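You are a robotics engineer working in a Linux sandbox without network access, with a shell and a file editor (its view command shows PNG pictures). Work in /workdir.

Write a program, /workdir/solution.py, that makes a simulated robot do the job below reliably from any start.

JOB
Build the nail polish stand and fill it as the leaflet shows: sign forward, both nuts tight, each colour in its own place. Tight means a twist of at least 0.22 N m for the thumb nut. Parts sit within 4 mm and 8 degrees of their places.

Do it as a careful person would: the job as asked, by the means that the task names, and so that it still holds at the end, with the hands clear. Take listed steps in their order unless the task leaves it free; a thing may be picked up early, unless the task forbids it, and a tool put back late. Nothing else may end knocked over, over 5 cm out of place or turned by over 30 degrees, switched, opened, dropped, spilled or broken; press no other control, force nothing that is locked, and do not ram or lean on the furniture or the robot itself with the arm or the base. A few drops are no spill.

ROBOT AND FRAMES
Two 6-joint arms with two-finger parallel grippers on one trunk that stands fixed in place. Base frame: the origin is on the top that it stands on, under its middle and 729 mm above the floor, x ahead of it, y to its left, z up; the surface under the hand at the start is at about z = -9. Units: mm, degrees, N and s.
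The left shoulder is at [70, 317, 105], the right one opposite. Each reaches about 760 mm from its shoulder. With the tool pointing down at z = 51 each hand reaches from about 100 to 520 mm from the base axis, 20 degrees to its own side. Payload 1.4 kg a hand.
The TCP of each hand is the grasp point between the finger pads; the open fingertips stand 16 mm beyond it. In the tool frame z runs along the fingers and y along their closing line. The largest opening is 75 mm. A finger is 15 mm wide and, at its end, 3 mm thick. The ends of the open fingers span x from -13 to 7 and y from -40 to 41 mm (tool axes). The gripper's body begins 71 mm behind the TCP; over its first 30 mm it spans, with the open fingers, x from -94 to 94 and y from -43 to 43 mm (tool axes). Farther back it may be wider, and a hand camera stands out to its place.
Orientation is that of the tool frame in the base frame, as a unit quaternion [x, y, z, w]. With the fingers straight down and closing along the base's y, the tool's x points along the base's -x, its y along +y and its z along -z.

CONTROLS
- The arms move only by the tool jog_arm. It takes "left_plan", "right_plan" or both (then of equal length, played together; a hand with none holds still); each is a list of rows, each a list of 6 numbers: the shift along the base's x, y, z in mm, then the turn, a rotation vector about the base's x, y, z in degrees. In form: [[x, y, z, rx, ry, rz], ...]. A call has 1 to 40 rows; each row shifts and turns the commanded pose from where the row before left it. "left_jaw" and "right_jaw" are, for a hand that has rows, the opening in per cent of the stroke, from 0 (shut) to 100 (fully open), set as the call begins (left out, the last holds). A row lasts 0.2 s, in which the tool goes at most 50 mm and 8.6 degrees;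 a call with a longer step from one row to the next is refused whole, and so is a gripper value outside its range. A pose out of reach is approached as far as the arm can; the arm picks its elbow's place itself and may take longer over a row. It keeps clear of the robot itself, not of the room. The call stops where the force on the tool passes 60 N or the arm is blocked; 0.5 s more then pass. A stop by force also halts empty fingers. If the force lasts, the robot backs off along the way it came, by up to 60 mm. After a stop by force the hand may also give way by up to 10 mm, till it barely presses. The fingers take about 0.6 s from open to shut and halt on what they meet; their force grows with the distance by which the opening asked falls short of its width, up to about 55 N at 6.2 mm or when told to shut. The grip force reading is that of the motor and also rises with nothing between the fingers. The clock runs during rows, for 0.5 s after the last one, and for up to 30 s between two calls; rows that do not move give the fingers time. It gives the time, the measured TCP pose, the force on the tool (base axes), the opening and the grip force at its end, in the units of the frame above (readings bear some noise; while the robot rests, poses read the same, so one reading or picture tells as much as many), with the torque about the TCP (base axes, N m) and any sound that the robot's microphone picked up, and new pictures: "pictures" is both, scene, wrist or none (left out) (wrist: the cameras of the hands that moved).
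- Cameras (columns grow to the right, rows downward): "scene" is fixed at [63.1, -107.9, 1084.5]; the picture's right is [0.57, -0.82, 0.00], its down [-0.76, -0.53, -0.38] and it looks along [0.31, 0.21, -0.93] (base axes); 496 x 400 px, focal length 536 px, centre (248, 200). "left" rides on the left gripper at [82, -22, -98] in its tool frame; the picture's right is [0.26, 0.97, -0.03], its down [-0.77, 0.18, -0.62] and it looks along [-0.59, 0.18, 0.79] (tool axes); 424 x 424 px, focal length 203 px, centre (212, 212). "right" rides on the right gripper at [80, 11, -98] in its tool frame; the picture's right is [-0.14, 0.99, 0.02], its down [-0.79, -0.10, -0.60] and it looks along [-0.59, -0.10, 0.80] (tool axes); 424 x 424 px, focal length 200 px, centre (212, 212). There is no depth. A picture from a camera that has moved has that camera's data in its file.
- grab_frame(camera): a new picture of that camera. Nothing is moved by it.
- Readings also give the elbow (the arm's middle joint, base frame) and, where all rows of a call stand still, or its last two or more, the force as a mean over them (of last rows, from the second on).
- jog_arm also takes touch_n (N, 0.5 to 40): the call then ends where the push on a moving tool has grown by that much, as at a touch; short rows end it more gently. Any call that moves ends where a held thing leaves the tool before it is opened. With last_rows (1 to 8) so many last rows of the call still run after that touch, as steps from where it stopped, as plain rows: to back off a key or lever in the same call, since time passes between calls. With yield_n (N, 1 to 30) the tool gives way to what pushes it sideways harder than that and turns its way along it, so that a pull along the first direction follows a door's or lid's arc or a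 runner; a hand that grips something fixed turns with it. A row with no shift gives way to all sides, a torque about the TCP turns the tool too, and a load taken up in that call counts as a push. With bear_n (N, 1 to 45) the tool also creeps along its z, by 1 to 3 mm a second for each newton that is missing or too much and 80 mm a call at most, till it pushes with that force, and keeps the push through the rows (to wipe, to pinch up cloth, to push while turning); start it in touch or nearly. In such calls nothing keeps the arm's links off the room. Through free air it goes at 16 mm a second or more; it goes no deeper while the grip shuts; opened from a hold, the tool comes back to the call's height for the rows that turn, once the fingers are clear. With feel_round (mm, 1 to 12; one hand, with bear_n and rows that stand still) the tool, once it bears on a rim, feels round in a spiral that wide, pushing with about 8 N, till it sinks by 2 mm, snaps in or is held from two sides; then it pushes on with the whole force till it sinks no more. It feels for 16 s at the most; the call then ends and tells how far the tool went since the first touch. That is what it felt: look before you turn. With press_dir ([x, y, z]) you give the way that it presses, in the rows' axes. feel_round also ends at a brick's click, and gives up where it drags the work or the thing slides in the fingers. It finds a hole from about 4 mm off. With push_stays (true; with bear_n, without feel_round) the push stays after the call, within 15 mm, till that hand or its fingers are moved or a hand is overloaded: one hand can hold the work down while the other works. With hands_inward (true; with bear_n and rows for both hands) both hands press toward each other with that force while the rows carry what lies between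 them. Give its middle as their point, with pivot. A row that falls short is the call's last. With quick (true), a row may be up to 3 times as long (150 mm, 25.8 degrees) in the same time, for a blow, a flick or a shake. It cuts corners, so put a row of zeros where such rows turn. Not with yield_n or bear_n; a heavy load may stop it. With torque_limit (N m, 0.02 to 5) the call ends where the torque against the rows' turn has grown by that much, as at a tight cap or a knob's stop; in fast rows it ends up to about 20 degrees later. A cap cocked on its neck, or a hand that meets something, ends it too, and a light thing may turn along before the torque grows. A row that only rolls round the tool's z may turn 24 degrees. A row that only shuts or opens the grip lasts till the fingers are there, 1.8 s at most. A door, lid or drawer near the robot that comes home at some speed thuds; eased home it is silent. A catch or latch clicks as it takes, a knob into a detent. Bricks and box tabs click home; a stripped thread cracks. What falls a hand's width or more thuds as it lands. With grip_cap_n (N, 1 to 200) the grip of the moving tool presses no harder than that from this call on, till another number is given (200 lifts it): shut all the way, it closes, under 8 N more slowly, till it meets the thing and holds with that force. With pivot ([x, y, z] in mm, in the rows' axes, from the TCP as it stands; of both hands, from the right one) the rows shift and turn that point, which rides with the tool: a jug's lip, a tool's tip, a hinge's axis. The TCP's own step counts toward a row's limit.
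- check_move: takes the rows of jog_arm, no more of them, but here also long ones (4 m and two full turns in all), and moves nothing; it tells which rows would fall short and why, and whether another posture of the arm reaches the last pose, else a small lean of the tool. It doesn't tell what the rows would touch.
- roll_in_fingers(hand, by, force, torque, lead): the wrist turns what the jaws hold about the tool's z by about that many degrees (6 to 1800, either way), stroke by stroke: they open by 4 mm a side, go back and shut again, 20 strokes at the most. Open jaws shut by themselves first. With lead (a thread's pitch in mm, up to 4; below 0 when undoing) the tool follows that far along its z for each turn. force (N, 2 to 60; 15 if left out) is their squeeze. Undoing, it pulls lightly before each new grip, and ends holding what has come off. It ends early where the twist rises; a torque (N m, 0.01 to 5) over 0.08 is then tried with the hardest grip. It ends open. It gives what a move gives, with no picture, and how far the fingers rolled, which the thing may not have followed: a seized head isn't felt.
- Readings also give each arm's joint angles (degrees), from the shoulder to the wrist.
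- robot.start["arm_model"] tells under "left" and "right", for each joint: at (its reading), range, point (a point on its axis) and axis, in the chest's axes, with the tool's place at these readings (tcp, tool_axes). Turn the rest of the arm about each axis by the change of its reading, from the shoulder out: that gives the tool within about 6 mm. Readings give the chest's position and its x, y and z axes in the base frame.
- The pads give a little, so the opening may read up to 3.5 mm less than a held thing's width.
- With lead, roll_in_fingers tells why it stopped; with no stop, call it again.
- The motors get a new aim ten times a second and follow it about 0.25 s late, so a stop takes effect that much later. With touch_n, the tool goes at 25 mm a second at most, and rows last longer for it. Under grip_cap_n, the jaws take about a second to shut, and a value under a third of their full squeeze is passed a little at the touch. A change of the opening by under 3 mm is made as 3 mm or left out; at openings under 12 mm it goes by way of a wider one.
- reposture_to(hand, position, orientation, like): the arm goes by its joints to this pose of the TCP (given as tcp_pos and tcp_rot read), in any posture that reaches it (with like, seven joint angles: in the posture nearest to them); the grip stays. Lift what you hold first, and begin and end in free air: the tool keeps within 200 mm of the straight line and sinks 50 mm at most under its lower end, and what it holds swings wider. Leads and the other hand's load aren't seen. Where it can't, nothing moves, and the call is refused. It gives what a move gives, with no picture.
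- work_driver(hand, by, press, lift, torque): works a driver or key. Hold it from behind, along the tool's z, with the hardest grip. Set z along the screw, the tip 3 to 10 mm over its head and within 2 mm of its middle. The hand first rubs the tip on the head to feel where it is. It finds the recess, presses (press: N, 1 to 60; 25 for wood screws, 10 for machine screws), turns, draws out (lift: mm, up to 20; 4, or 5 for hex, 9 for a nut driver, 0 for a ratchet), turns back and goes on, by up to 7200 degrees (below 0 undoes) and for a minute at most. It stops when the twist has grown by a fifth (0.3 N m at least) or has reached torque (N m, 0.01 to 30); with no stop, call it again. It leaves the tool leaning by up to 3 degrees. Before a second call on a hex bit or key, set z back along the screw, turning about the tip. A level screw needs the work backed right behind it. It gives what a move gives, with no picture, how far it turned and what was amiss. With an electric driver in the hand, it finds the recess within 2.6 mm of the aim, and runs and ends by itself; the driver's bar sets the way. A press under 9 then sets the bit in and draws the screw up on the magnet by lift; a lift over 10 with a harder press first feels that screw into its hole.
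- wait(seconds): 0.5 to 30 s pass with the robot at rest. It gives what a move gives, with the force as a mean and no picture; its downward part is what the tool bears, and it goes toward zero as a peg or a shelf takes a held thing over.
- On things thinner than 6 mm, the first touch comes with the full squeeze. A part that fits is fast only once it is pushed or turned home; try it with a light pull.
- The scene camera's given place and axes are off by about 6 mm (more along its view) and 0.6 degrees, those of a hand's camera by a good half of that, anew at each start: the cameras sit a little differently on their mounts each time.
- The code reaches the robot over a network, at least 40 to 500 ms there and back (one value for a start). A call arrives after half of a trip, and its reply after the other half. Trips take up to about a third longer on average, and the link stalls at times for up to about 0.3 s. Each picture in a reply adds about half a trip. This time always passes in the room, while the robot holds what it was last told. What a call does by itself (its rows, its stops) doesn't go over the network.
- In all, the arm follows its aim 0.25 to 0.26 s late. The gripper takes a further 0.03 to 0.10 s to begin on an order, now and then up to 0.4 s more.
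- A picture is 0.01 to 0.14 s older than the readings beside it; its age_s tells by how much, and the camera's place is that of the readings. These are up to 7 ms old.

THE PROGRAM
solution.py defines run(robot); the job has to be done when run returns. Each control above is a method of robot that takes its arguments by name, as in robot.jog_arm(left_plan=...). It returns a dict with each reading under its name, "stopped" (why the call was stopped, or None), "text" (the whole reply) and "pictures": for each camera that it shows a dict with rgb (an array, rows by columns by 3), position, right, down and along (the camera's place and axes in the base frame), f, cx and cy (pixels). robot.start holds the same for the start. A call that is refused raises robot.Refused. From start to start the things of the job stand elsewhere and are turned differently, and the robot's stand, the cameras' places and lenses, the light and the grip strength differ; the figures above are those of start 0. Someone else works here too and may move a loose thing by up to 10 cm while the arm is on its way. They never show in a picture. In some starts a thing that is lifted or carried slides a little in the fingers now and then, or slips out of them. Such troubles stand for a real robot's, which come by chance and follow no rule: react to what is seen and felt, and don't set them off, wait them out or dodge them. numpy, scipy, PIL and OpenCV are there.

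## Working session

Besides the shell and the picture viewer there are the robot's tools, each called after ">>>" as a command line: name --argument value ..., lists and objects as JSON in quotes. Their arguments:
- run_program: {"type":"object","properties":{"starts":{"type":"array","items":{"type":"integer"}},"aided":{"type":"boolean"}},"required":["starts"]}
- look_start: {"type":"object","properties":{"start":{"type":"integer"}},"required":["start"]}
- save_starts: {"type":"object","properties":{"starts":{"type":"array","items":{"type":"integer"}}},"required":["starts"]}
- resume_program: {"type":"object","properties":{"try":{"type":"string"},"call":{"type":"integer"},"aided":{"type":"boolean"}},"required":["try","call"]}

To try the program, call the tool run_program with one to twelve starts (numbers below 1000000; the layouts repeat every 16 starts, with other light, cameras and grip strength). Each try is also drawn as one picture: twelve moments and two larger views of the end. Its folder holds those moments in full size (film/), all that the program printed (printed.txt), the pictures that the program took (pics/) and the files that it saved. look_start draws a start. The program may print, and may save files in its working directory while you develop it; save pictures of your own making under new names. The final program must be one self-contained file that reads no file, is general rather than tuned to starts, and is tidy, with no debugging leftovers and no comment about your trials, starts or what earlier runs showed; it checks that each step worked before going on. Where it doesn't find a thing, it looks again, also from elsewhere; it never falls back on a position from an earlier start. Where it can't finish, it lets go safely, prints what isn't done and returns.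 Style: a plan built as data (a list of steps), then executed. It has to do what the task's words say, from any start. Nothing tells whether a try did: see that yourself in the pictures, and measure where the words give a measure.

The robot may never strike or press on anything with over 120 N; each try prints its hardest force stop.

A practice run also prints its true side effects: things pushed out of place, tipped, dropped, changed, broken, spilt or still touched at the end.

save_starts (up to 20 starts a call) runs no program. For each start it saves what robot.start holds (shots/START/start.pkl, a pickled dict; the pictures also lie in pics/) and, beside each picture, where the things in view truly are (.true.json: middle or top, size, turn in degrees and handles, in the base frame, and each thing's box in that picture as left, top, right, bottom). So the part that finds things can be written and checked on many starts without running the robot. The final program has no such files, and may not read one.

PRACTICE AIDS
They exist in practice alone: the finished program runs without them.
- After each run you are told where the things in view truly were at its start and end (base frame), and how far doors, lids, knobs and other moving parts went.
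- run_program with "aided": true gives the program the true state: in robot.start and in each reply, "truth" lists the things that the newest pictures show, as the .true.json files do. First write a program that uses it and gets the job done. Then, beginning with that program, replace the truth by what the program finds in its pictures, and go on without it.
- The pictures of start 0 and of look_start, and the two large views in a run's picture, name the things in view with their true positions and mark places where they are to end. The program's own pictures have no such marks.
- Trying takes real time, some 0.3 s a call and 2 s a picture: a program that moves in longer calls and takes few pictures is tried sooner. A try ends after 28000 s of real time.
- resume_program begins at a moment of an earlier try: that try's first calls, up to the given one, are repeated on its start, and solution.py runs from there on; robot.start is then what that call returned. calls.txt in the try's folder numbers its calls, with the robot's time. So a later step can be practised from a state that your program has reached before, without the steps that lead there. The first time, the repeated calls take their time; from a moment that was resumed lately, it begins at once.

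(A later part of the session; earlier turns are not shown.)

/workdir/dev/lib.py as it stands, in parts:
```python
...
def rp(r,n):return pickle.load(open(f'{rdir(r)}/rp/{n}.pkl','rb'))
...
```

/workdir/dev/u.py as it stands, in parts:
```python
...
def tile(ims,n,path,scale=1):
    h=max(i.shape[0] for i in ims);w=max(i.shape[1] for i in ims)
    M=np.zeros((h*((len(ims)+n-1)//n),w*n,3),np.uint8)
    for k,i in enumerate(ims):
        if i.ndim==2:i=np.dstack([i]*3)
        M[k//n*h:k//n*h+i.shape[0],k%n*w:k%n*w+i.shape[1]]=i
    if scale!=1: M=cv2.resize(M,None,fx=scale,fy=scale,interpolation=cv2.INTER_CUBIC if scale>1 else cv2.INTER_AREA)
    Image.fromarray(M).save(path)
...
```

```bash
cd /workdir && cat src/grasps.py; sed -n 267,296p src/job.py
```

```text
# ---------------------------------------------------------------- choosing grips

Grip = collections.namedtuple("Grip", "T width opening cost")
Hold = collections.namedtuple("Hold", "cost turn away")
Hop = collections.namedtuple("Hop", "cost arm grip take leave goal")
NO_HOLD = Hold(np.inf, None, None)
LIFT = 26.0
STROKE = 90.0
REGRIP_COST = 1.0


def side_grips():
    spots = ((-9, 46, 0.6), (6, 44, 0.2), (22, 50, 0), (24, 64, 0.2), (35, 74, 0.6), (67, 115, 2), (67, 132, 2.4))
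    by_faces = [Grip(pose((x, 0, z), hand_turn(yaw, lean)), 6, opening, cost + abs(lean - 25) / 60 + yaw / 120 + 40 / opening)
                for x, z, cost in spots for yaw in (0, 180) for lean in range(-60, 71, 5) for opening in (20, 32)
                if x > 60 or lean * (90 - yaw) >= 0]
    across_post = [Grip(pose((67, 0, z), hand_turn(yaw, lean)), 16, 38, 5 + abs(lean - 25) / 60)
                   for z in (118, 132) for yaw in (-90, 90) for lean in range(-40, 91, 10)]
    return by_faces + across_post


def shelf_grips():
    return [Grip(pose((0, y, z), hand_turn(90, lean)), 42, opening, cost + abs(y) / 30 + abs(lean - 15) / 40 + 12 / (opening - 42))
            for z, cost in ((11, 0), (19.5, 3)) for y in (0, -20, -45, -70, -95, 30) for lean in range(-25, 56, 5)
            for opening in (52, 60) if z < 15 or abs(y) < 50]


def sign_grips():
    return [Grip(pose((0, y, 29), hand_turn(yaw, lean)), 4.6, 26, abs(y) / 30 + abs(lean - 15) / 40)
            for y in (0, -25, 25, -50, 50) for yaw in (-90, 90) for lean in range(-45, 61, 5)]


def nut_grips():
    return [Grip(pose((0, 0, 10), hand_turn(0, lean)) @ pose((0, 0, -11)), 24, opening, abs(lean - 20) / 20 + 12 / (opening - 25))
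            for lean in range(0, 36, 5) for opening in (35, 45)]


def bottle_grips():
    by_cap = [Grip(pose((0, 0, 57), hand_turn(0, lean)) @ pose((0, 0, -3)), 14, 34, abs(lean - 20) / 50)
              for lean in (-60, -50, -40, -20, 0, 10, 20, 30, 35, 40, 45, 50, 60)]
    by_cap += [Grip(pose((0, 0, 57), hand_turn(yaw, lean)) @ pose((0, 0, -8)), 14, 28, 2.5 + abs(lean - 20) / 50)
               for lean in range(-30, 51, 10) for yaw in (0, 7.5)]
    by_body = [Grip(pose((0, 0, 20), hand_turn(0, lean)) @ pose((0, 0, -8)), 27.5, 46, 2 + abs(abs(lean) - 90) / 50)
               for lean in (-130, -110, -90, -70, 70, 90, 110, 130)]
    return by_cap + by_body


GRIPS = {"side": side_grips(), "shelf": shelf_grips(), "sign": sign_grips(), "nut": nut_grips(), "bottle": bottle_grips()}
TILTS_TO_TAKE, TILTS_TO_FIT = {"sign": (0, -6, 6, -12, 12)}, {"sign": (0, -4, -8, -11)}
SYMMETRY = {"side": turns(1), "shelf": turns(2), "sign": turns(1), "nut": turns(24), "bottle": turns(24)}


class Station:
    """A pose of a thing at which it is taken or set down, with the cost of each grip there."""

    def __init__(self, thing, T, room, tilts=None):
        self.grips, self.T, self.room = GRIPS[thing.name], T, room
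        self.turns = [(abs(tilt) / 3, pose(rotation=rot(EY * tilt)) @ turn)
                      for tilt in (tilts or {}).get(thing.name, [0]) for turn in SYMMETRY[thing.name]]
        self.itself = Obstacles([(thing.shape, T)])
        self.known = {}

    def hold(self, arm, grip):
        """The cost of a grip here, the turn of the thing onto itself that it takes, and the open hand's way out."""
        if (arm, id(grip)) not in self.known:
            choices, best = [], NO_HOLD
            for cost, turn in self.turns:
                T = self.T @ turn @ grip.T
                if T[2, 2] < -0.2:
                    q, margin = arm.calibration.roughly_for(T)
                    if margin > 3:
                        margin = min(margin, arm.calibration.roughly_for(shifted(T, EZ * LIFT))[1] + 1)
                    if margin > 3:
                        awkward = (min(q[2] + 30, 0) / 10) ** 2 + (q[4] / 70) ** 2 + (q[5] / 130) ** 2
                        cost += 8 / margin + awkward + arm.misgiving(T)
                        choices.append((cost, turn, T, q))
            for cost, turn, T, q in sorted(choices, key=lambda choice: choice[0]):
                if cost + 0.5 < best.cost:
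                    gap, away = self._way_out(arm, grip, T, q)
                    if gap > 0 and cost + 8 / (gap + 1) < best.cost:
                        best = Hold(cost + 8 / (gap + 1), turn, away)
            self.known[arm, id(grip)] = best
        return self.known[arm, id(grip)]

    def _way_out(self, arm, grip, T, q):
        balls = hand_balls(grip.opening, arm.calibration.mount)
        upper, placed = balls[:, 2] < -20, moved_balls(T, balls)

        def gap_at(shift):
            moved = placed + np.r_[shift, 0]
            return min(self.room.gap(moved[upper]) - 3, 2 * self.room.gap(moved[~upper]), 3 * self.itself.gap(moved) - 12)

        best, here = (0, None), gap_at(np.zeros(3))
        if here > 0 and arm.gap(q, self.room, balls[-1:]) > 3:
            for way in (EZ, unit(EZ - T[:3, 2]), -T[:3, 2], unit(T[:3, 0] / 2 - T[:3, 2])):
                swept = np.vstack([moved_balls(T, gripper_balls(width)[:40]) for width in np.linspace(0, grip.opening, 4)])
                far = next((far for far in range(20, 110, 6) if self.itself.gap(swept + np.r_[way * far, 0]) > 10), None)
                if far and best[0] < here and arm.calibration.roughly_for(shifted(T, way * far))[1] > 2:
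                    gap = min(here, *(gap_at(way * far * t) for t in (0.25, 0.5, 0.75, 1)))
                    best = max(best, (gap, way * far), key=lambda choice: choice[0])
        return best


class InHand:
    """The station of a thing that an arm holds already."""

    def __init__(self, arm):
        self.arm, self.known = arm, {}
        self.grips = [arm.grasp._replace(T=inv(arm.held.T), cost=0)]

    def hold(self, arm, grip):
        return Hold(0.7, pose(), None) if arm is self.arm and grip is self.grips[0] else NO_HOLD


def best_hop(arms, start, end):
    """The best way to carry a thing from one station to another in one grip, or None."""
    best = None
    first, second = (end, start) if len(end.known) > len(start.known) else (start, end)
    for grip, arm in itertools.product(sorted(start.grips, key=lambda grip: grip.cost), arms):
        limit = np.inf if best is None else best.cost
        if grip.cost + 1.4 < limit and grip.cost + first.hold(arm, grip).cost + 0.7 < limit:
            cost = grip.cost + first.hold(arm, grip).cost + second.hold(arm, grip).cost
            if cost < limit:
                best = Hop(cost, arm, grip, start.hold(arm, grip), end.hold(arm, grip), end.T)
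    return best


def cost_of(hops):
    return sum(np.inf if hop is None else hop.cost + REGRIP_COST for hop in hops)


def best_hops(arms, start, end, stops):
    """The best way from one station to another that sets the thing down once or twice, or None."""
    best, found, outward, inward = [None], 0, [], []
    for stop in stops:
        hops = [best_hop(arms, start, stop), best_hop(arms, stop, end)]
        for hop, reached in zip(hops, (outward, inward)):
            if hop:
                reached.append((hop, stop))
        best, found = min(best, hops, key=cost_of), found + all(hops)
        if found >= 6:
            break
    if not found:
        outward, inward = (sorted(reached, key=lambda pair: pair[0].cost)[:12] for reached in (outward, inward))
        for first, one in outward:
            best = min([best] + [[first, best_hop(arms, one, two), last] for last, two in inward], key=cost_of)
            if all(best):
                break
    return best if all(best) else None


def best_stroke(arms, T, room):
    """The arm, the grip and the yaw from which a nut at this pose is best turned clockwise by a stroke."""
    choices, yaws = [], np.arange(0, -360, -7.5)
    for arm, grip in itertools.product(arms, GRIPS["nut"][::2]):
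        balls, ease = hand_balls(grip.opening, arm.calibration.mount), []
        for yaw in yaws:
            tool = pose(T[:3, 3], rot(EZ * yaw)) @ grip.T
            q, margin = arm.calibration.roughly_for(shifted(tool, EZ * 14))
            gap = min(room.gap(moved_balls(tool, balls[balls[:, 2] < 5])), arm.gap(q, room, balls[-1:])) if margin > 0 else 0
            ease.append(min(margin, 1.5 * gap, 12) - abs(q[1] - 10) / 20)
        choices += [(np.roll(ease, -k)[:round(STROKE / 7.5) + 1].min(), arm, grip, yaw) for k, yaw in enumerate(yaws)]
    return max(choices, key=lambda choice: choice[0])
    def set_down(self, thing, hop):
        """Stand the held thing on the board."""
        arm, goal = hop.arm, hop.goal @ hop.leave.turn
        self.measure_held(arm, arm.travel(arm.carrying(goal, LIFT - 3), look=[arm.side]), 8)
        arm.way_out = hop.leave.away
        arm.move(arm.carrying(goal, 5), 5)
        for press in (3, 6, 9):
            self.measure_held(arm, arm.move(arm.carrying(goal, -press), 2.5, touching=True, look=[arm.side]))
            log("set down", difference(arm.tool @ thing.T, goal))  # DEV
            if (arm.tool @ thing.T - goal)[2, 3] < 1.5:
                break
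        self.release(arm, hop.goal)

    def enter(self, thing, hop):
        """Peck at a seat till the part's feet are in it; gives the correction of the aim and the last height."""
        arm, fit, scene = hop.arm, FITS[thing.name], self.scene

        def entering():
            return shifted(scene.true_seat(thing.name, hop.goal, fit) @ fit.entering @ hop.leave.turn, EZ * fit.depth)

        def dip(high, low, **options):
            return arm.dip(*(arm.carrying(nudged(entering(), aim), height) for height in (high, low)), **options)

        aim, press = np.r_[-7 * (thing.name == "shelf") * hop.goal[:3, 0], 0, 0, 0], 4.0
        half, high = fit.watched
        points = [apply(hop.goal, foot) + (x, y, fit.depth + z) for foot in fit.feet
                  for x, y, z in itertools.product((-half, half), (-half, half), {2, high})]
        above = arm.carrying(nudged(hop.goal @ hop.leave.turn, aim), LIFT)
        arm.travel(above)
        self.watch(arm, points, [arm.carrying(hop.goal @ hop.leave.turn)])
```

```bash
cd /workdir; for s in 160 173 174; do echo == $s; awk '/STEP put on/{p=1} /STEP tighten/{p=0} p' runs/032_start$s/log.txt | grep -v -e settle -e CHECKPOINT | cut -c1-150; done
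```

```text
== 160
275 665 STEP put on the left nut
275 665 hops [('left', np.float64(3.5), array([-3.76,  0.  , 20.34]), array([ 0.34,  0.  , -0.94]), array([ 67., 100., 157.]))]
275 665 travel left [-50.05  14.04  15.31 -50.75   7.69  15.29] 3
277 674 track nut [-0.43  0.16  0.41  0.07 -0.14  0.01] 0.91 52.66
279 678 track nut [ 0.09  0.22 -0.16  0.29  0.24  0.01] 0.92 53.71
281 681 gripped 22.20 54.70 [-0.7   0.08  0.02  0.    0.12  0.12]
284 684 track nut [-0.01  0.05 -0.02  0.2   0.27 -0.11] 0.87 28.49
284 684 travel left [ 12.88 -12.68   3.08 -10.4   -2.11 -16.64] 3
286 692 travel right [ 70.99  33.91 -28.9  -46.23   9.48 107.54] 3
289 701 track nut [-0.26 -0.15  0.25  0.14 -0.34 -0.03] 0.90 40.51
290 704 track nut [-0.45 -0.1  -0.03  0.11 -1.71 -0.03] 0.82 39.62
291 707 track nut [ 0.61 -0.01 -0.36  0.16  1.48 -0.07] 0.79 38.69
291 707 peck [-1.04  0.47 -0.07] [ 0.13  1.   -0.  ] [0. 0. 0. 0. 0. 0.] 4.00
292 710 track nut [-0.09  0.02  0.2  -0.05  0.1   0.02] 0.88 39.18
292 710 peck [-0.16 -0.64 -0.31] [ 0.07 -0.7   0.02] [ 0.7  -0.16  0.   -0.02 -0.19  0.  ] 4.00
293 713 track nut [ 0.12 -0.01 -0.11  0.04  0.13 -0.02] 0.79 38.18
293 713 peck [-0.49 -0.67 -0.11] [-0.05 -0.42  0.12] [ 0.71  0.1   0.   -0.03 -0.11  0.  ] 4.00
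294 716 track nut [-0.26  0.04 -0.01 -0.11 -0.75  0.03] 0.82 39.22
294 716 peck [-0.92  0.44 -0.21] [ 0.14 -0.97  0.11] [ 0.81  0.32  0.   -0.03 -0.07  0.  ] 4.00
295 720 track nut [ 0.47 -0.05 -0.31  0.03  0.77  0.  ] 0.85 37.65
295 720 peck [-1.08  0.67 -0.07] [-0.14  0.7   0.19] [ 0.    1.23  0.   -0.04  0.02  0.  ] 4.00
296 723 track nut [-0.45  0.02  0.26  0.1  -0.91 -0.05] 0.85 38.19
296 723 peck [-0.84  0.19 -0.3 ] [-0.07 -1.58  0.13] [-0.85  1.08  0.   -0.03 -0.04  0.  ] 4.00
297 726 track nut [ 0.11 -0.01  0.12  0.13  0.64 -0.05] 0.89 37.10
297 726 peck [-2.31  2.24 -0.3 ] [0.03 0.07 0.21] [-1.25  1.56  0.   -0.02  0.1   0.  ] 4.00
298 729 track nut [-0.04 -0.05 -0.07  0.05 -0.21 -0.01] 0.85 38.10
298 729 peck [-1.85  1.39 -0.34] [ 0.06 -0.75  0.19] [-0.9   0.37  0.   -0.02  0.09  0.  ] 4.00
299 732 track nut [-0.4   0.05  0.31  0.03 -0.72 -0.03] 0.82 38.21
299 732 peck [-1.64  0.43 -0.5 ] [-0.05 -0.59  0.13] [-0.47 -0.17  0.   -0.03  0.16  0.  ] 4.00
300 735 track nut [ 0.55 -0.01 -0.49 -0.1   0.62  0.05] 0.81 37.12
300 735 peck [-3.37  0.88 -0.25] [0.31 0.38 0.21] [-1.13  0.07  0.   -0.03  0.21  0.  ] 4.00
300 735 FAILED the nut does not go in
300 735 STEP put on the left nut
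302 738 travel right [-10. -28.   6. -14.   0.   0.] 3
304 747 hops [('left', np.float64(3.8), array([-4.27, -0.07, 20.16]), array([ 0.34,  0.02, -0.94]), array([ 67., 100., 157.]))]
304 747 travel left [  9.84 -12.24   2.79 -10.21   9.85  14.43] 2
306 749 travel right [ 62.8   22.84 -10.18 -61.52  29.76  74.78] 3
309 757 track nut [ 0.07  0.12  0.11 -0.16  0.34  0.05] 0.80 32.31
311 760 track nut [ 0.12  0.14 -0.1  -0.22  0.45  0.07] 0.86 32.21
312 763 track nut [-0.17 -0.08  0.17  0.15 -0.27 -0.05] 0.89 34.46
312 763 peck [-0.34 -0.03 -3.69] [-0.05 -0.14 -0.07] [0. 0. 0. 0. 0. 0.] 4.00
313 766 track nut [-0.1  -0.21 -0.38  0.33 -1.2  -0.09] 0.82 33.00
313 766 home [0.1 0.1] [-0.22 -1.04  0.1  -0.05 -1.33 -0.07]
317 771 track nut [-0.83  0.82 -0.06  0.22  0.18 -0.  ] 0.90 58.34
317 771 released [-0.84  1.   -0.01  0.25  0.17 -0.  ]
477 1065 STEP put on the right nut
477 1065 hops [('left', np.float64(3.4), array([-3.76,  0.  , 20.34]), array([ 0.34,  0.  , -0.94]), array([  67., -100.,  157.]))]
477 1065 travel right [-10. -28.   6. -14.   0.   0.] 2
479 1073 travel left [-45.6   20.36   7.04 -49.37   0.91  -2.77] 3
481 1078 track nut [-1.36 -0.44  0.43 -0.39 -0.79  0.01] 0.88 53.41
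483 1082 track nut [-0.21  0.11  0.03  0.13  0.54 -0.01] 0.89 53.38
485 1085 gripped 22.20 54.20 [ 0.36  0.77 -0.63  0.1  -0.2   0.3 ]
488 1088 track nut [-0.85  0.09  1.18  0.17  0.   -0.1 ] 0.86 27.47
488 1088 travel left [-26.62   2.25 -10.75 -11.24  -5.15 -21.63] 3
490 1093 travel right [ 71.66   3.84  -9.85 -42.45 -38.89 -44.56] 2
493 1099 track nut [ 1.15 -0.15  1.24 -0.01  0.28  0.05] 0.86 45.63
494 1101 track nut [-0.1   0.06  0.16 -0.17  0.04  0.07] 0.91 46.70
495 1104 track nut [-0.09  0.08  0.09 -0.22 -0.15  0.08] 0.84 46.93
495 1104 peck [-0.29  0.32 -3.28] [ 0.13 -0.28 -0.08] [0. 0. 0. 0. 0. 0.] 4.00
496 1107 track nut [-0.09 -0.01  0.14  0.1  -0.42 -0.04] 0.81 47.12
496 1107 home [-0.06 -0.06] [-0.19 -0.   -0.06 -0.49 -0.68  0.14]
500 1112 track nut [-0.47 -0.03 -0.03 -0.63 -0.47  0.01] 0.94 87.18
500 1112 released [-0.31  0.29 -0.22 -0.75 -0.58  0.01]
== 173
296 626 STEP put on the left nut
296 626 hops [('left', np.float64(4.0), array([-4.65,  0.  , 19.97]), array([ 0.42,  0.  , -0.91]), array([ 67., 100., 157.]))]
296 626 travel left [-20.64  21.54   5.81 -45.04 -16.59 -34.94] 4
298 634 track nut [ 0.61  0.58  0.19  0.03 -0.19  0.01] 0.90 49.12
300 638 track nut [-0.32 -0.13  0.02  0.18 -0.04  0.01] 0.89 48.63
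302 641 gripped 23.50 57.10 [ 0.6  -0.64 -1.4   0.05 -0.05  0.1 ]
306 646 track nut [-0.3  -0.1   0.41  0.29  0.12 -0.14] 0.84 27.86
306 646 travel left [ 14.25 -13.8    4.02 -11.8   -6.01 -11.66] 4
308 652 travel right [ 59.03  25.56 -26.5  -43.6   10.98 -77.68] 2
311 658 track nut [ 1.14 -0.18 -1.3   0.21  1.04 -0.08] 0.75 44.49
313 661 track nut [-0.23 -0.05  0.27 -0.04  0.01  0.03] 0.77 42.33
314 664 track nut [ 0.04 -0.05 -0.1   0.12 -0.18 -0.06] 0.78 43.10
314 664 peck [-0.88  0.47 -2.98] [-0.12 -0.07 -0.06] [0. 0. 0. 0. 0. 0.] 4.00
315 666 track nut [-0.81  0.29  1.06 -0.2   0.33  0.06] 0.77 41.69
315 666 home [-0.25 -0.25] [-0.42  0.08 -0.25  0.    0.39  0.15]
319 671 track nut [-0.21  0.    0.18  0.29 -0.37 -0.  ] 0.83 87.46
319 671 released [-0.17  0.06  0.15  0.36 -0.44 -0.  ]
494 974 STEP put on the right nut
494 974 hops [('left', np.float64(4.3), array([-4.65,  0.  , 19.97]), array([ 0.42,  0.  , -0.91]), array([  67., -100.,  157.]))]
494 974 travel right [-10. -28.   6. -14.   0.   0.] 2
496 980 travel left [-33.17  47.02 -34.39 -34.65 -12.17 -21.84] 3
498 987 track nut [-2.01 -0.64 -0.01  0.63  0.37 -0.01] 0.85 49.01
500 990 track nut [ 0.02  0.28 -0.04  0.45  0.    0.01] 0.90 49.37
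501 992 gripped 23.50 56.50 [ 0.22 -0.82  1.67 -0.75 -0.05  0.02]
504 995 track nut [-0.83  0.18  0.62 -0.26 -0.7   0.11] 0.87 31.36
504 995 travel left [-22.68   2.63 -11.59 -11.35 -10.16 -19.  ] 3
506 1000 travel right [ 45.67   5.55  -1.41 -49.88  12.21 -64.86] 2
509 1005 ALIGN right [0.69 0.67 0.68] 521.91
509 1005 track nut [ 1.59 -0.35 -1.91  0.1   0.84  0.05] 0.78 43.53
511 1008 track nut [-0.15  0.24 -0.01  0.04 -0.2  -0.07] 0.87 40.42
512 1011 track nut [-0.22 -0.09  0.46  0.02  0.14  0.01] 0.80 40.51
512 1011 peck [-0.43  0.38 -3.8 ] [ 0.5   0.13 -0.06] [0. 0. 0. 0. 0. 0.] 4.00
513 1014 track nut [-0.11 -0.03  0.18 -0.04 -0.39  0.03] 0.86 40.43
513 1014 home [0.29 0.29] [-0.67  0.23  0.29 -0.12 -0.75 -0.02]
517 1018 track nut [-0.37 -0.14  0.32 -0.12 -0.33 -0.  ] 0.87 88.79
517 1018 released [-0.36 -0.06  0.32 -0.17 -0.4  -0.  ]
== 174
340 650 STEP put on the left nut
340 650 hops [('left', np.float64(4.0), array([-4.65,  0.  , 19.97]), array([ 0.42,  0.  , -0.91]), array([ 67., 100., 157.]))]
340 650 travel left [-19.38  18.87   9.89 -46.81 -18.6  -39.89] 3
343 661 track nut [-0.04  0.03  0.51 -0.13 -0.13 -0.  ] 0.92 47.44
345 663 track nut [-0.07  0.01 -0.09 -0.05  0.15 -0.01] 0.87 47.64
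347 666 gripped 23.90 52.70 [-0.44 -0.77 -0.68  0.08  0.22  0.15]
350 669 track nut [-0.56 -0.02  0.82 -0.09 -0.03  0.06] 0.81 29.36
350 669 travel left [ 14.66 -14.34   4.38 -11.21  -8.68 -17.4 ] 3
352 675 travel right [ 55.18  37.14 -37.12 -51.3   50.08  -3.1 ] 2
355 681 track nut [ 0.18  0.05  0.1  -0.05  1.41  0.01] 0.84 38.15
357 684 track nut [ 0.43  0.01 -0.54 -0.17  0.06  0.1 ] 0.81 37.78
358 687 track nut [-0.04  0.06  0.05 -0.08  0.08  0.03] 0.75 37.81
358 687 peck [-0.11 -0.22 -2.94] [-0.15  0.03 -0.22] [0. 0. 0. 0. 0. 0.] 4.00
359 689 track nut [ 0.1  -0.04  0.03  0.07  0.55 -0.03] 0.84 38.60
359 689 home [0.04 0.04] [-0.82  1.09  0.04  0.16  0.45  0.12]
363 693 track nut [ 0.31 -0.62  0.04  0.18 -0.13 -0.  ] 0.89 76.62
363 693 released [ 0.3  -0.65  0.05  0.2  -0.16 -0.  ]
534 974 STEP put on the right nut
534 974 hops [('left', np.float64(4.0), array([-4.65,  0.  , 19.97]), array([ 0.42,  0.  , -0.91]), array([  67., -100.,  157.]))]
534 974 travel right [-10. -28.   6. -14.   0.   0.] 2
536 980 travel left [-32.18  38.16 -18.96 -42.56  -8.88 -15.15] 4
538 986 track nut [-1.6  -1.11 -0.13  0.26  0.29 -0.01] 0.87 47.75
541 990 track nut [0.08 0.84 0.2  0.26 0.08 0.  ] 0.90 49.13
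544 995 gripped 23.20 53.20 [ 0.68 -0.45  0.38 -0.09  0.01  0.05]
548 999 track nut [-0.57  0.06  0.68 -0.05 -0.19  0.01] 0.87 29.38
548 999 travel left [-23.73   0.71  -8.96 -12.4  -11.87 -23.27] 3
550 1002    >> heard: thud | stopped in row 8 (left hand): the held thing left the tool; the commanded pose is now the measured one
550 1002 FAILED stopped in row 8 (left hand): the held thing left the tool; the commanded pose is now the measured one
```

```bash
cd /workdir && for s in 160 173 174; do echo == $s; awk '/STEP fit the left side/{p=1} /STEP read/{p=0} p' runs/032_start$s/log.txt | grep -e hops -e peck -e home -e FAILED -e released -e gripped | cut -c1-210 | sed 's/np.float64//g;s/array//g'; done; grep -B8 "no free way" runs/032_start160/log.txt | cut -c1-200; grep -B12 "not get there" runs/032_start173/log.txt | cut -c1-200
```

```text
== 160
76 202 hops [('left', (7.2), ([ 67.,   0., 132.]), ([ 0.  , -0.77, -0.64]), ([   0., -100.,   -0.])), ('left', (4.6), ([ 67.,   0., 115.]), ([ 0.42,  0.  , -0.91]), 
82 213 gripped 15.20 55.50 [-0.36  0.54  0.84  0.01  0.23  0.1 ]
94 239 peck [ 0.22  0.1  -2.83] [-0.02  0.21 -0.1 ] [0. 0. 0. 0. 0. 0.] 4.00
96 245 home [-0.01 -0.08] [-0.76 -0.78 -0.05 -0.4  -0.05 -0.16]
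100 250 released [-0.61 -0.62  0.06 -0.45 -0.04 -0.23]
109 270 gripped 5.50 55.20 [-0.27  0.44 -0.2  -0.04 -0.12 -0.05]
119 289 peck [-0.31 -0.3  -2.69] [0.08 0.09 0.06] [0. 0. 0. 0. 0. 0.] 4.00
121 294 home [0.01 0.38] [ 0.19 -0.16  0.2  -0.24 -0.19 -0.08]
125 301 released [ 0.22  0.07  0.03  0.34 -0.18  0.32]
125 301 hops [('left', (5.2), ([-9.,  0., 46.]), ([ 0.42,  0.  , -0.91]), ([   0., -100.,   -0.]))]
132 316 gripped 5.50 54.90 [-0.01 -1.06  0.81 -0.22 -0.17  0.11]
145 344 peck [-1.8   0.16 -4.08] [0.26 1.33 0.14] [0. 0. 0. 0. 0. 0.] 4.00
146 349 home [-0.32  1.41] [-0.65  0.1   0.55  0.74 -0.54 -0.09]
150 355 released [-0.79  0.31  0.06  0.22 -0.18  0.17]
== 173
56 143 hops [('left', (6.7), ([ 67.,   0., 118.]), ([ 0.  , -0.5 , -0.87]), ([   0., -100.,    0.])), ('left', (4.7), ([ 67.,   0., 115.]), ([ 0.42,  0.  , -0.91]), 
65 158 gripped 15.10 57.00 [ 1.79  0.1  -0.01  0.2  -0.09 -0.31]
75 178 peck [ 0.15  0.12 -3.7 ] [ 0.04  0.05 -0.25] [0. 0. 0. 0. 0. 0.] 4.00
77 183 home [-0.25 -0.39] [-0.55 -0.22 -0.32  0.43  0.17  0.09]
81 188 released [-0.6  -0.05 -0.3   0.18  0.08  0.03]
91 209 gripped 5.10 57.00 [-0.15 -0.85 -1.51 -0.01  0.1   0.1 ]
101 228 peck [-1.1  -0.24 -3.45] [ 0.16  0.07 -0.07] [0. 0. 0. 0. 0. 0.] 4.00
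103 233 home [-0.49  0.6 ] [ 0.39  0.05  0.05 -0.   -0.44  0.09]
107 239 released [-0.03 -0.06  0.06  0.28 -0.18  0.03]
107 239 hops [('left', (6.7), ([ 67.,   0., 118.]), ([ 0.  , -0.5 , -0.87]), ([   0., -100.,    0.]))]
114 251 gripped 15.10 56.70 [-0.32  0.03 -0.01  0.07 -0.26 -0.11]
126 279 peck [ 0.13 -0.34 -3.09] [-0.03  0.07 -0.17] [0. 0. 0. 0. 0. 0.] 4.00
128 284 home [-0.21 -0.49] [-0.42 -0.44 -0.35  0.06  0.13  0.04]
132 290 released [-0.47 -0.25 -0.4  -1.92 -0.37  0.08]
== 174
26 46 hops [('left', (6.8), ([ 67.,   0., 118.]), ([ 0.  , -0.5 , -0.87]), ([  -0., -100.,    0.])), ('left', (4.6), ([ 67.,   0., 115.]), ([ 0.42,  0.  , -0.91]), a
33 78 gripped 15.10 53.30 [-1.11  0.26 -0.58  0.02  0.14 -0.13]
44 96 peck [ 0.1   0.09 -3.87] [0.17 0.17 0.34] [0. 0. 0. 0. 0. 0.] 4.00
46 101 home [-0.16  0.72] [-0.31 -0.35  0.28 -0.02 -0.36  0.08]
50 105 released [-0.49  0.03 -0.2   0.21 -0.08  0.1 ]
59 122 gripped 5.60 52.50 [ 0.59 -0.45 -1.09  0.02  0.15  0.02]
69 139 peck [-1.78  0.1  -3.5 ] [-0.04  0.44 -0.24] [0. 0. 0. 0. 0. 0.] 4.00
71 144 home [-0.27  0.39] [ 0.08 -0.2   0.06 -0.21 -0.31  0.04]
75 149 released [ 0.17  0.26 -0.4   0.12  0.    0.03]
75 149 hops [('left', (6.8), ([ 67.,   0., 118.]), ([ 0.  , -0.5 , -0.87]), ([   0., -100.,   -0.]))]
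85 167 gripped 15.10 52.70 [ 0.06  0.81  0.06  0.04 -0.01 -0.07]
96 186 peck [-0.54  0.31 -3.83] [ 0.11  0.13 -0.  ] [0. 0. 0. 0. 0. 0.] 4.00
98 191 home [-0.15 -0.  ] [-0.59 -0.2  -0.08  0.21 -0.01 -0.19]
102 196 released [-0.57 -0.09 -0.23  0.15 -0.07  0.  ]
165 395   settle [-0.97  1.92  0.02  0.67  0.03  0.02]
166 397   settle [-0.1   0.38  0.62  0.36 -0.34  0.11]
167 398 gripped 41.70 54.80 [-0.2   0.27 -0.5   0.3  -0.29  0.29]
171 404 track shelf [-0.07 -0.    0.25  0.27  0.02 -0.06] 0.95 181.22
171 404 travel left [ -7.95 -40.88  51.93 -24.97 -30.1  -67.43] 3
173 411 NOWAY right
173 411 travel left [ 30. -28.   6. -14.   0.   0.] 3
175 426 NOWAY right
175 426 FAILED the right arm has no free way
223 496   settle [ 5.24  0.05 -2.72  0.25 -0.97  0.03]
225 498   settle [ 8.1   0.6   7.25  0.57 -2.42 -0.15]
227 500   settle [ 3.78  0.1  -5.19  0.21 -0.37 -0.02]
229 502   settle [ 7.09  0.7  -1.49  0.42 -1.29 -0.11]
231 504   settle [-0.77 -0.33 -0.    0.06 -0.03 -0.1 ]
233 506 track sign [-1.98 -0.65  1.53 -0.05  0.5  -0.2 ] 0.80 95.72
233 506   settle [-5.09  2.7   0.32 -0.24  1.04  0.54]
234 508   settle [-5.02  1.29  1.68 -0.22  1.15  0.22]
235 510   settle [-3.08  0.09  5.26 -0.11  0.62  0.22]
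236 512   settle [-4.3  -0.18  0.24 -0.09  0.98  0.25]
237 513   settle [-2.93 -0.62  0.08 -0.07  0.67 -0.19]
238 515   settle [-2.44 -0.26  0.12 -0.07  0.33  0.05]
239 517 FAILED the right hand does not get there
```

```bash
cd /workdir && cat src/find.py; sed -n '/^def gripper_balls/,$p' src/hand.py | head -90; grep -n "def \|^[A-Z_]* *=" src/kin.py src/estimate.py src/calib.py | cut -c1-170
```

```text
# ---------------------------------------------------------------- finding things in pictures

def features_of(shot):
    sift = cv2.SIFT_create(700, contrastThreshold=0.015, enable_precise_upscale=True)
    mask = cv2.erode(clear_of_hand(shot), np.ones((13, 13), np.uint8))
    spots, looks = sift.detectAndCompute(cv2.cvtColor(shot.rgb, cv2.COLOR_RGB2GRAY), mask)
    if looks is None:
        return np.zeros((0, 2)), np.zeros((0, 128), np.float32)
    return np.array([spot.pt for spot in spots]), np.sqrt(looks / looks.sum(1, keepdims=True))


def tones(shot, rgb):
    """Redness, blueness and lightness (logarithms) against the grey of the shot's own hand."""
    if "grey" not in shot.maps:
        hand = cv2.erode(hand_mask(shot), np.ones((11, 11), np.uint8)) > 0
        shot.maps["grey"] = np.log(np.median(shot.rgb[hand], axis=0) + 6).astype(np.float32)
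    logs = np.log(np.asarray(rgb, np.float32) + 6) - shot.maps["grey"]
    return np.stack([logs[..., 0] - logs[..., 1], logs[..., 2] - logs[..., 1], logs.max(-1)], -1)


def colour_map(shot, colour):
    """How much each pixel looks like one of the kit's materials, from 0 to 1."""
    if colour not in shot.maps:
        red, blue, _ = np.moveaxis(tones(shot, cv2.GaussianBlur(shot.rgb, (0, 0), 0.7)), -1, 0)
        margins = {"pink": (10 * (red - 0.15), 12 * (blue + 0.03)),
                   "gold": (-10 * (blue + 0.29), 10 * (0.3 - red), 10 * (red + 0.05)),
                   "white": (16 * (blue + 0.06), 12 * (0.12 - np.abs(red)), 10 * (0.18 - blue))}[colour]
        shot.maps[colour] = np.uint8(255 * np.clip(np.min(margins, 0) + 0.5, 0, 1))
    return shot.maps[colour] / np.float32(255)


def colour_share(shots, colour, points):
    """In what share of the shots that see it each point has the colour."""
    total, count = 0, 0.7
    for shot in shots:
        pixels = shot.project(points)
        seen = shot.inside(pixels) * sample(clear_of_hand(shot), pixels)
        total, count = total + seen * sample(colour_map(shot, colour), pixels), count + seen
    return total / count


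def grid(low, high, step):
    xs, ys = np.arange(low[0], high[0] + step / 2, step), np.arange(low[1], high[1] + step / 2, step)
    return np.stack(np.meshgrid(xs, ys, 0, indexing="ij"), -1)[:, :, 0]


def peaks(scores, size, count):
    """Indices of the highest local maxima, best first."""
    spots = np.argwhere(scores == ndimage.maximum_filter(scores, size, mode=("wrap", "nearest", "nearest")))
    return spots[np.argsort(-scores[tuple(spots.T)])[:count]]


def by_colour(shots, shape, rest, levels, ground, area, yaws, count, step=3.0):
    """Likely (score, pose) pairs of a shape in a rest pose on a ground frame, from its cuts at some levels."""
    cells = grid(*area, step)
    shares = [colour_share(shots, shape.colour, apply(ground, cells + EZ * z)).astype(np.float32) for z in levels]
    reach = step * math.ceil((np.linalg.norm(apply(rest, shape.edges[:, :3])[:, :2], axis=1).max() + 15) / step)
    patch = grid((-reach, -reach), (reach, reach), step)
    scores = np.zeros((len(yaws),) + cells.shape[:2], np.float32)
    for z, share in zip(levels, shares):
        cut = shape.distance(apply(inv(rest), patch + EZ * z).reshape(-1, 3)).reshape(patch.shape[:2]) < 1
        away = ndimage.distance_transform_edt(~cut) * step
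        rim = (away > 5) & (away < 14)
        kernel = np.float32(cut / cut.sum() - 0.7 * rim / rim.sum()) / len(levels)
        for k, yaw in enumerate(yaws):
            turn = cv2.getRotationMatrix2D((reach / step, reach / step), float(yaw), 1)
            scores[k] += cv2.filter2D(share, -1, cv2.warpAffine(kernel, turn, kernel.shape), borderType=cv2.BORDER_CONSTANT)
    return [(scores[k, i, j], ground @ pose(cells[i, j], rot(EZ * yaws[k])) @ rest) for k, i, j in peaks(scores, 5, count)]


def slopes(shot):
    """Each pixel's edge direction (doubled angle), scaled by how clear the edge is."""
    logs = np.log(cv2.GaussianBlur(shot.rgb.astype(np.float32), (0, 0), 0.7) + 15)
    x, y = cv2.Sobel(logs, -1, 1, 0) / 8, cv2.Sobel(logs, -1, 0, 1) / 8
    tensor = np.dstack([(x * x - y * y).sum(2), 2 * (x * y).sum(2), (x * x + y * y).sum(2)])
    tensor = cv2.GaussianBlur(tensor, (0, 0), 0.6)
    return tensor[..., :2] / (tensor[..., 2:] + 0.05 ** 2)


def by_edges(shots, shape, rests, ground, cells, others, count, block=24):
    """Likely (score, pose) pairs of a small shape in any of its rest poses on the cells of a ground frame."""
    total, weight = np.zeros((2, len(rests)) + cells.shape[:2], np.float32)
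    for shot in shots:
        field = np.dstack([slopes(shot), np.ones(shot.rgb.shape[:2], np.float32)]) * clear_of_hand(shot)[..., None]
        field[[0, -1]] = field[:, [0, -1]] = 0
        for i, j in np.ndindex(*-(-np.array(cells.shape[:2]) // block)):
            part = np.s_[i * block:(i + 1) * block, j * block:(j + 1) * block]
            spots = apply(ground, cells[part] + EZ * apply(rests[0], shape.centre)[2])
            shown = sample(field, shot.project(spots))[..., 2] > 0
            if not shown.any() or np.linalg.norm(spots[0, 0] - shot.camera[:3, 3]) > 2.7 * shot.f:
                continue
            shown[shown] = ~hidden(shot.camera[:3, 3], spots[shown], others)
            for k, rest in enumerate(rests):
                T = ground @ pose(cells[part].mean((0, 1))) @ rest
                edges = EdgeMatch(shot, shape, T, [], 0, border=-999)
                some = np.s_[::max(1, len(edges.points) // 20)]
                (x, y), points = edges.normal[some].T, apply(T, edges.points[some])
                seen = sample(field, shot.project((spots[shown] - spots.mean((0, 1)))[:, None] + points))
                agree = np.maximum(seen[..., 0] * (x * x - y * y) + seen[..., 1] * 2 * x * y, 0)
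                total[k][part][shown] += agree ** 2 @ edges.weight[some]
                weight[k][part][shown] += seen[..., 2] @ edges.weight[some]
    scores = total / (weight + 20)
    return [(scores[k, i, j], ground @ pose(cells[i, j]) @ rests[k]) for k, i, j in peaks(scores, (3, 7, 7), count)]


def lettering(shots, T):
    """The evidence that the sign's front face bears its light lettering: below zero if it is plain, zero if unseen."""
    ratios = []
    spots = apply(T, [[(-2.5, y, z) for y in range(-48, 49, 2)] for z in (11, 13, 35, 37, 20, 23, 26, 28)])
    for shot in shots:
        toward, pixels = shot.camera[:3, 3] - T[:3, 3], shot.project(spots)
        scale = -toward @ T[:3, 0] / (toward @ toward) * shot.f
        if scale > 0.25 and shot.inside(pixels).all() and sample(clear_of_hand(shot), pixels).all():
            green = np.log(sample(shot.rgb, pixels)[..., 1] + 5.0).mean(1)
            ratios.append((scale, green[4:].mean() - max(green[:2].mean(), green[2:4].mean()) - 0.08))
    return np.median([ratio for _, ratio in sorted(ratios)[-3:]]) if ratios else 0.0
def gripper_balls(width):
    balls = []
    for z in FINGER_LEVELS:
        back, thick = finger_cut(z)
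        for x in np.linspace(back, FINGER_FRONT, 3 + int(-back / 14)):
            balls += [(x, way * (width / 2 + y), z, 0) for way in (-1, 1) for y in (0, thick)]
    balls += [(x, y, z, 10) for x in np.linspace(-88, -1, 6) for y in np.linspace(-36, 36, 6) for z in (-72, -96)]
    balls += [(x, y, -84, 10) for x in (-88, -1) for y in np.linspace(-36, 36, 6)]
    return np.array(balls + [(-44, 0, z, 31) for z in (-105, -122, -140)], float)


def hand_balls(width, mount):
    """Balls (x, y, z, radius) in the tool frame that stand for a hand with its camera."""
    camera = camera_middle(mount)
    stalk = [(*(t * camera + (1 - t) * np.array([-20, 0, -120])), 12) for t in (0.2, 0.35, 0.5, 0.65, 0.8)]
    return np.vstack([gripper_balls(round(width)), stalk, (*camera, 21)])


def hand_shape(width, mount):
    camera = camera_middle(mount)
    shape = Shape(None).solid((-97, -45, -105), (8, 45, -63)).post(-44, 0, 30, -166, -105)
    shape.solid(camera - 17, camera + 17).solid((-20, min(camera[1], 0) - 8, -130), (camera[0], max(camera[1], 0) + 8, -106))
    for low, high in zip(FINGER_LEVELS, FINGER_LEVELS[1:]):
        back, thick = finger_cut(high)
        for way in (-1, 1):
            shape.solid((back, way * (width / 2 - 0.5), low + 1), (FINGER_FRONT + 1, way * (width / 2 + thick + 1), high))
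    return shape


def arm_solids(calibration, q, width):
    """The (shape, pose) pairs of an arm with its hand."""
    frames = calibration.frames(q)
    links = [(shape, frames[link]) for link, shape in LINK_SHAPES.items()]
    return links + [(hand_shape(width, calibration.mount), frames[-1])]


def moved_balls(T, balls):
    balls = np.asarray(balls, float)
    return np.c_[apply(T, balls[:, :3]), balls[:, 3]]


class Obstacles:
    """The solids of several (shape, pose) pairs."""

    FAR = 40.0

    def __init__(self, placed):
        self.centre = np.vstack([apply(T, shape.solids[:, :3]) for shape, T in placed])
        self.axes = np.array([T[:3, :3] for shape, T in placed for _ in shape.solids])
        solids = np.vstack([shape.solids for shape, _ in placed])
        self.half, self.is_round = solids[:, 3:6], solids[:, 6] > 0
        self.extent = np.einsum("nij,nj->ni", np.abs(self.axes), self.half) + self.FAR

    def gap(self, balls):
        """The least distance between the balls and the solids, FAR at most."""
        low, high = (balls[:, :3] - balls[:, 3:]).min(0), (balls[:, :3] + balls[:, 3:]).max(0)
        near = ((self.centre + self.extent > low) & (self.centre - self.extent < high)).all(1)
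        if not near.any():
            return self.FAR
        offset = np.abs(self.axes[near].transpose(0, 2, 1) @ (balls[:, :3].T - self.centre[near, :, None]))
        is_round = self.is_round[near]
        offset[is_round, 0], offset[is_round, 1] = np.hypot(offset[is_round, 0], offset[is_round, 1]), -99
        offset -= self.half[near, :, None]
        distance = np.sqrt((np.maximum(offset, 0) ** 2).sum(1)) + np.minimum(offset.max(1), 0)
        return min(self.FAR, (distance - balls[:, 3]).min())
src/kin.py:18:def rot(vector):
src/kin.py:23:def rotvec(matrix):
src/kin.py:28:def pose(position=(0, 0, 0), rotation=None):
src/kin.py:36:def inv(T):
src/kin.py:40:def apply(T, points):
src/kin.py:44:def shifted(T, shift):
src/kin.py:48:def unit(vector):
src/kin.py:52:def wrap(angle, period=360.0):
src/kin.py:56:def yaw_of(T):
src/kin.py:60:def hand_turn(yaw, lean=0.0, roll=0.0):
src/kin.py:67:ARM_FOOT = {"left": np.array([60.0, 300.0, 105.0]), "right": np.array([60.0, -300.0, 105.0])}
src/kin.py:68:JOINT_SIGN = {"left": np.array([-1, 1, 1, 1, 1, 1.0]), "right": np.array([1, 1, 1, 1, -1, -1.0])}
src/kin.py:69:JOINT_ZERO = np.array([0, 0, 90, 90, 90, 0.0])
src/kin.py:70:JOINT_LOW = np.array([-148, -88, -88, -178, -88, -118.0])
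src/kin.py:71:JOINT_HIGH = np.array([148, 118, 85, -2, 88, 118.0])
src/kin.py:72:JOINT_AXES = (EZ, EY, EY, EY, EX, EZ)
src/kin.py:73:LINKS = np.array([[20, 0, 0], [0, 0, 264], [245, 0, 60], [0, 0, -74], [0, 0, 0], [-44, 0, -166.3]])
src/kin.py:76:def chain(side, q):
src/kin.py:86:def joints_for(side, T):
src/estimate.py:6:WIDE = ((24, 8.0, True), (14, 4.0, True), (7, 2.0, True), (3, 1.2, False), (2, 0.7, False))
src/estimate.py:7:FINE = ((4, 2.0, False),) + WIDE[3:]
src/estimate.py:8:ROUGH = ((8, 4.0, False),) + FINE
src/estimate.py:9:COARSE = ((18, 9.0, False),) + ROUGH[:3]
src/estimate.py:15:    def __init__(self, name, shape, T):
src/estimate.py:21:    def middle(self):
src/estimate.py:24:    def spread(self, sigma, axes=np.eye(3)):
src/estimate.py:31:    def pose_in(self, shot):
src/estimate.py:38:    def __init__(self, start):
src/estimate.py:44:    def doubt(self, thing, sigma, axes=np.eye(3)):
src/estimate.py:55:    def anchor(self, thing):
src/estimate.py:61:    def saved(self, shot):
src/estimate.py:66:        def restore():
src/estimate.py:73:    def arm_moved(self, side, degrees):
src/estimate.py:82:    def match(self, shot, thing, reach, by_colour=False):
src/estimate.py:87:    def blockers(self, shot, thing=None):
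src/estimate.py:95:    def try_fit(self, shots, thing, schedule, sigma):
src/estimate.py:111:    def _own_twists(thing, shot):
src/estimate.py:115:    def update(self, shots, things, schedule=FINE, bundle=None, fingers=False):
src/estimate.py:127:        def of_tool(shot, side):
src/estimate.py:132:        def of_camera(shot):
src/estimate.py:137:        def of_thing(shot, thing):
src/calib.py:5:SIDES = ("left", "right")
src/calib.py:6:OTHER = {"left": "right", "right": "left"}
src/calib.py:7:LINK_MASSES = ((1, (0, 0, 130), 1.47), (2, (120, 0, 55), 0.98), (3, (55, 0, -60), 0.47),
src/calib.py:9:READING_WEIGHTS = np.array([0.25, 0.25, 0.25, 0.7, 0.7, 0.7])
src/calib.py:11:SLACK_SIGMA = np.array([0.3, 0.2, 0.15, 0.17, 0.18, 0.2])
src/calib.py:12:SLACK_KEPT = np.array([0.85, 0.95, 0.95, 0.9, 0.7, 0.6])
src/calib.py:15:def cross(a, b):
src/calib.py:20:def nudged(T, step):
src/calib.py:25:def difference(A, B):
src/calib.py:30:def twists(centre, axes=np.eye(3)):
src/calib.py:39:def read_pose(reply, side):
src/calib.py:43:def read_joints(reply, side):
src/calib.py:51:def camera_pose(picture):
src/calib.py:62:    def __init__(self, side, start):
src/calib.py:69:    def step(self, change):
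src/calib.py:74:    def _terms(self, q):
src/calib.py:85:    def tool(self, q, slack=None):
src/calib.py:92:    def frames(self, q):
src/calib.py:97:    def roughly_for(self, T):
src/calib.py:103:    def readings_for(self, T):
src/calib.py:112:    def __init__(self, reply, side, calibrations):
src/calib.py:124:    def refresh(self, sides=SIDES):
src/calib.py:129:    def project(self, points):
src/calib.py:133:    def rays(self, pixels):
src/calib.py:137:    def inside(self, pixels, border=3):
src/calib.py:141:def feature_tracks(shots, features, tolerance):
src/calib.py:145:    def root(key):
src/calib.py:183:    def __init__(self, shots, tracks):
src/calib.py:192:    def _linearise(self):
src/calib.py:209:    def equations(self, scale):
src/calib.py:213:        def total(index, size, terms):
src/calib.py:234:    def points(self):
```

```bash
cd /workdir && cat src/shape.py | sed -n 1,150p; cd dev; python - <<'E'
from lib import *
d=rp('032_174',551)['pictures']
im=d['left']['rgb'][::-1,::-1]
tile([im[325:385,222:282]],1,'/workdir/v/a.png',9)
E
```

```text
# ---------------------------------------------------------------- shapes

class Shape:
    """A rigid thing: solids for collisions and hiding, and edges to be found in pictures.

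    An edge sample holds its point, its tangent, the normals and widths of the two faces
    that meet there, and the length of edge that it stands for.
    """

    def __init__(self, colour):
        self.colour = colour
        self.solids = np.zeros((0, 7))
        self.edges = np.zeros((0, 15))
        self.flanks = np.zeros((0, 5))
        self.body = np.zeros((0, 3))

    def solid(self, low, high, is_round=False):
        low, high = np.array(low, float), np.array(high, float)
        self.solids = np.vstack([self.solids, np.r_[(low + high) / 2, np.abs(high - low) / 2, is_round]])
        low, high = (self.solids[:, :3] - self.solids[:, 3:6]).min(0), (self.solids[:, :3] + self.solids[:, 3:6]).max(0)
        self.centre, self.half, self.radius = (low + high) / 2, (high - low) / 2, np.linalg.norm(high - low) / 2
        return self

    def line(self, a, b, first, second, widths=(50, 50), step=2.5):
        a, b = np.array(a, float), np.array(b, float)
        length = np.linalg.norm(b - a)
        count = max(1, int((length - 1) / (step if length < 60 else 1.6 * step)))
        along = (np.arange(count) + 1) / (count + 1)
        rest = np.r_[unit(b - a), first, second, widths, length / (count + 1)]
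        self.edges = np.vstack([self.edges, np.c_[a + along[:, None] * (b - a), np.tile(rest, (count, 1))]])

    def outline(self, corners, normal, depth, face=50, hole=False, step=2.5):
        """The rim of a flat face, its corners counterclockwise about normal."""
        corners = np.array(corners, float)
        for a, b in zip(corners, np.roll(corners, -1, 0)):
            wall = unit(cross(b - a, normal)) * (-1 if hole else 1)
            self.line(a, b, normal, wall if depth else normal, (face, depth or face), step)

    def rectangle(self, x, y, half_x, half_y, z, depth, **options):
        signs = ((-1, -1), (1, -1), (1, 1), (-1, 1))
        self.outline([(x + i * half_x, y + j * half_y, z) for i, j in signs], EZ, depth, **options)

    def prism(self, corners, normal, depth, face=50, step=2.5):
        """All edges of a flat face drawn out backwards by depth."""
        corners = np.array(corners, float)
        self.outline(corners, normal, depth, face, step=step)
        self.outline(corners[::-1] - depth * normal, -normal, depth, face, step=step)
        for a, b, c in zip(np.roll(corners, 1, 0), corners, np.roll(corners, -1, 0)):
            if cross(b - a, c - b) @ normal > 0:
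                self.line(b, b - depth * normal, unit(cross(b - a, normal)), unit(cross(c - b, normal)),
                          (np.linalg.norm(b - a), np.linalg.norm(c - b)), step)

    def box(self, low, high, face=None, step=2.5):
        (x0, y0, z0), (x1, y1, z1) = low, high
        self.prism([(x0, y0, z1), (x1, y0, z1), (x1, y1, z1), (x0, y1, z1)], EZ, z1 - z0,
                   face or min(x1 - x0, y1 - y0), step)
        return self.solid(low, high)

    def taper(self, x, low, high):
        """The four rising edges of a block between two cuts (half x, half y, z)."""
        slope = np.subtract(low, high)[:2] / (high[2] - low[2])
        for i, j in itertools.product((-1, 1), repeat=2):
            self.line(*((x + i * a, j * b, z) for a, b, z in (low, high)), unit((i, 0, slope[0])), unit((0, j, slope[1])),
                      (2 * low[1], 2 * low[0]))

    def ring(self, centre, radius, normal, depth, hole=False):
        count = int(max(12, radius * 2.4))
        for angle in np.arange(count) * 2 * math.pi / count:
            out = np.array([math.cos(angle), math.sin(angle), 0])
            self.edges = np.vstack([self.edges, np.r_[centre + radius * out, cross(EZ, out), normal,
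                                                      -out if hole else out, 2 * radius, depth, 6.3 * radius / count]])

    def flank(self, x, y, low, high):
        """The outline of an upright round wall between two (radius, z) pairs."""
        count = max(2, int((high[1] - low[1]) / 2))
        for t in (np.arange(count) + 0.5) / count:
            radius, z = np.array(low) * (1 - t) + np.array(high) * t
            self.flanks = np.vstack([self.flanks, (x, y, z, radius, (high[1] - low[1]) / count)])

    def lathe(self, profile):
        """A bulging round body from (radius, z) pairs."""
        angles = np.radians(np.arange(0, 360, 7.5))
        self.body = np.vstack([np.c_[radius * np.cos(angles), radius * np.sin(angles), 0 * angles + z] for radius, z in profile])

    def post(self, x, y, radius, z0, z1):
        return self.solid((x - radius, y - radius, z0), (x + radius, y + radius, z1), True)

    def balls(self):
        """Balls (x, y, z, radius) that stand for the shape."""
        return np.vstack([self.edges[::2, :4] * (1, 1, 1, 0), self.flanks[::2, :4] * (1, 1, 1, 0.5), self.body[::4] @ np.eye(3, 4)])

    def _body_outline(self, eye, step=2.0):
        rays = eye - self.body
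        toward = unit(rays.mean(0))
        across = unit(cross(toward, (0.01, 0, 1)))
        flat = rays @ np.c_[across, cross(toward, across)] / (rays @ toward)[:, None] * (rays @ toward).mean()
        loop = cv2.convexHull(flat.astype(np.float32), returnPoints=False)[:, 0]
        loop = np.r_[loop, loop[0]]
        gone = np.r_[0, np.cumsum(np.linalg.norm(np.diff(flat[loop], axis=0), axis=1))]
        points = np.array([np.interp(np.arange(0, gone[-1] - step / 2, step), gone, axis) for axis in self.body[loop].T]).T
        out = cross(np.roll(points, -1, 0) - np.roll(points, 1, 0), toward)
        out /= np.linalg.norm(out, axis=1, keepdims=True)
        return np.c_[points, cross(toward, out), out + toward / 2, out - toward / 2, np.tile((50, 50, step), (len(out), 1))]

    def glossy(self, points):
        """Which edge points lie on the flanks of the round body, where it mirrors what is behind it."""
        return np.hypot(points[:, 0], points[:, 1]) > 0.98 * (self.body[:, 0].max() if len(self.body) else np.inf)

    def edges_from(self, eye):
        """All edge samples for an eye given in the shape's frame."""
        rows = [self.edges]
        if len(self.body) and np.linalg.norm(eye - self.centre) > 1.2 * self.radius:
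            rows.append(self._body_outline(eye))
        toward = (eye - self.flanks[:, :3]) * (1, 1, 0)
        distance = np.maximum(np.linalg.norm(toward, axis=1, keepdims=True), 1e-6)
        toward, radius = toward / distance, self.flanks[:, 3:4]
        near = np.minimum(radius / distance, 1)
        for way in (-1, 1):
            out = near * toward + way * np.sqrt(1 - near ** 2) * cross(EZ, toward)
            ones = np.ones_like(radius)
            rows.append(np.hstack([self.flanks[:, :3] + radius * out, ones * EZ, out + toward / 2, out - toward / 2,
                                   ones * (50, 50), self.flanks[:, 4:]])[near[:, 0] < 0.7])
        return np.vstack(rows)

    def hides(self, eye, points, shrink=0.25):
        """Whether a solid lies between the eye and each point, all in the shape's frame."""
        start = (eye - self.solids[:, :3])[:, None]
        half = self.solids[:, None, 3:6] - shrink
        ray = (points - eye + 1e-9)[None]
        near, far = -start / ray - half / np.abs(ray), -start / ray + half / np.abs(ray)
        for k in np.flatnonzero(self.solids[:, 6]):
            square = (ray[0, :, :2] ** 2).sum(1)
            middle = -(ray[0, :, :2] @ start[k, 0, :2]) / square
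            room = middle ** 2 - (start[k, 0, :2] @ start[k, 0, :2] - half[k, 0, 0] ** 2) / square
            room = np.sign(room) * np.sqrt(np.abs(room))
            near[k, :, :2], far[k, :, :2] = (middle - room)[:, None], (middle + room)[:, None]
        return (np.maximum(near.max(2), 0) < np.minimum(far.min(2), 1)).any(0)

    def distance(self, points):
        """Signed distance from each point, given in the shape's frame."""
        offset = np.abs(points[None] - self.solids[:, None, :3])
        for k in np.flatnonzero(self.solids[:, 6]):
            offset[k, :, 0], offset[k, :, 1] = np.hypot(offset[k, :, 0], offset[k, :, 1]), -99
        offset -= self.solids[:, None, 3:6]
        outside = np.maximum(offset, 0)
        return (np.sqrt(np.einsum("kni,kni->kn", outside, outside)) + np.minimum(offset.max(2), 0)).min(0)
```

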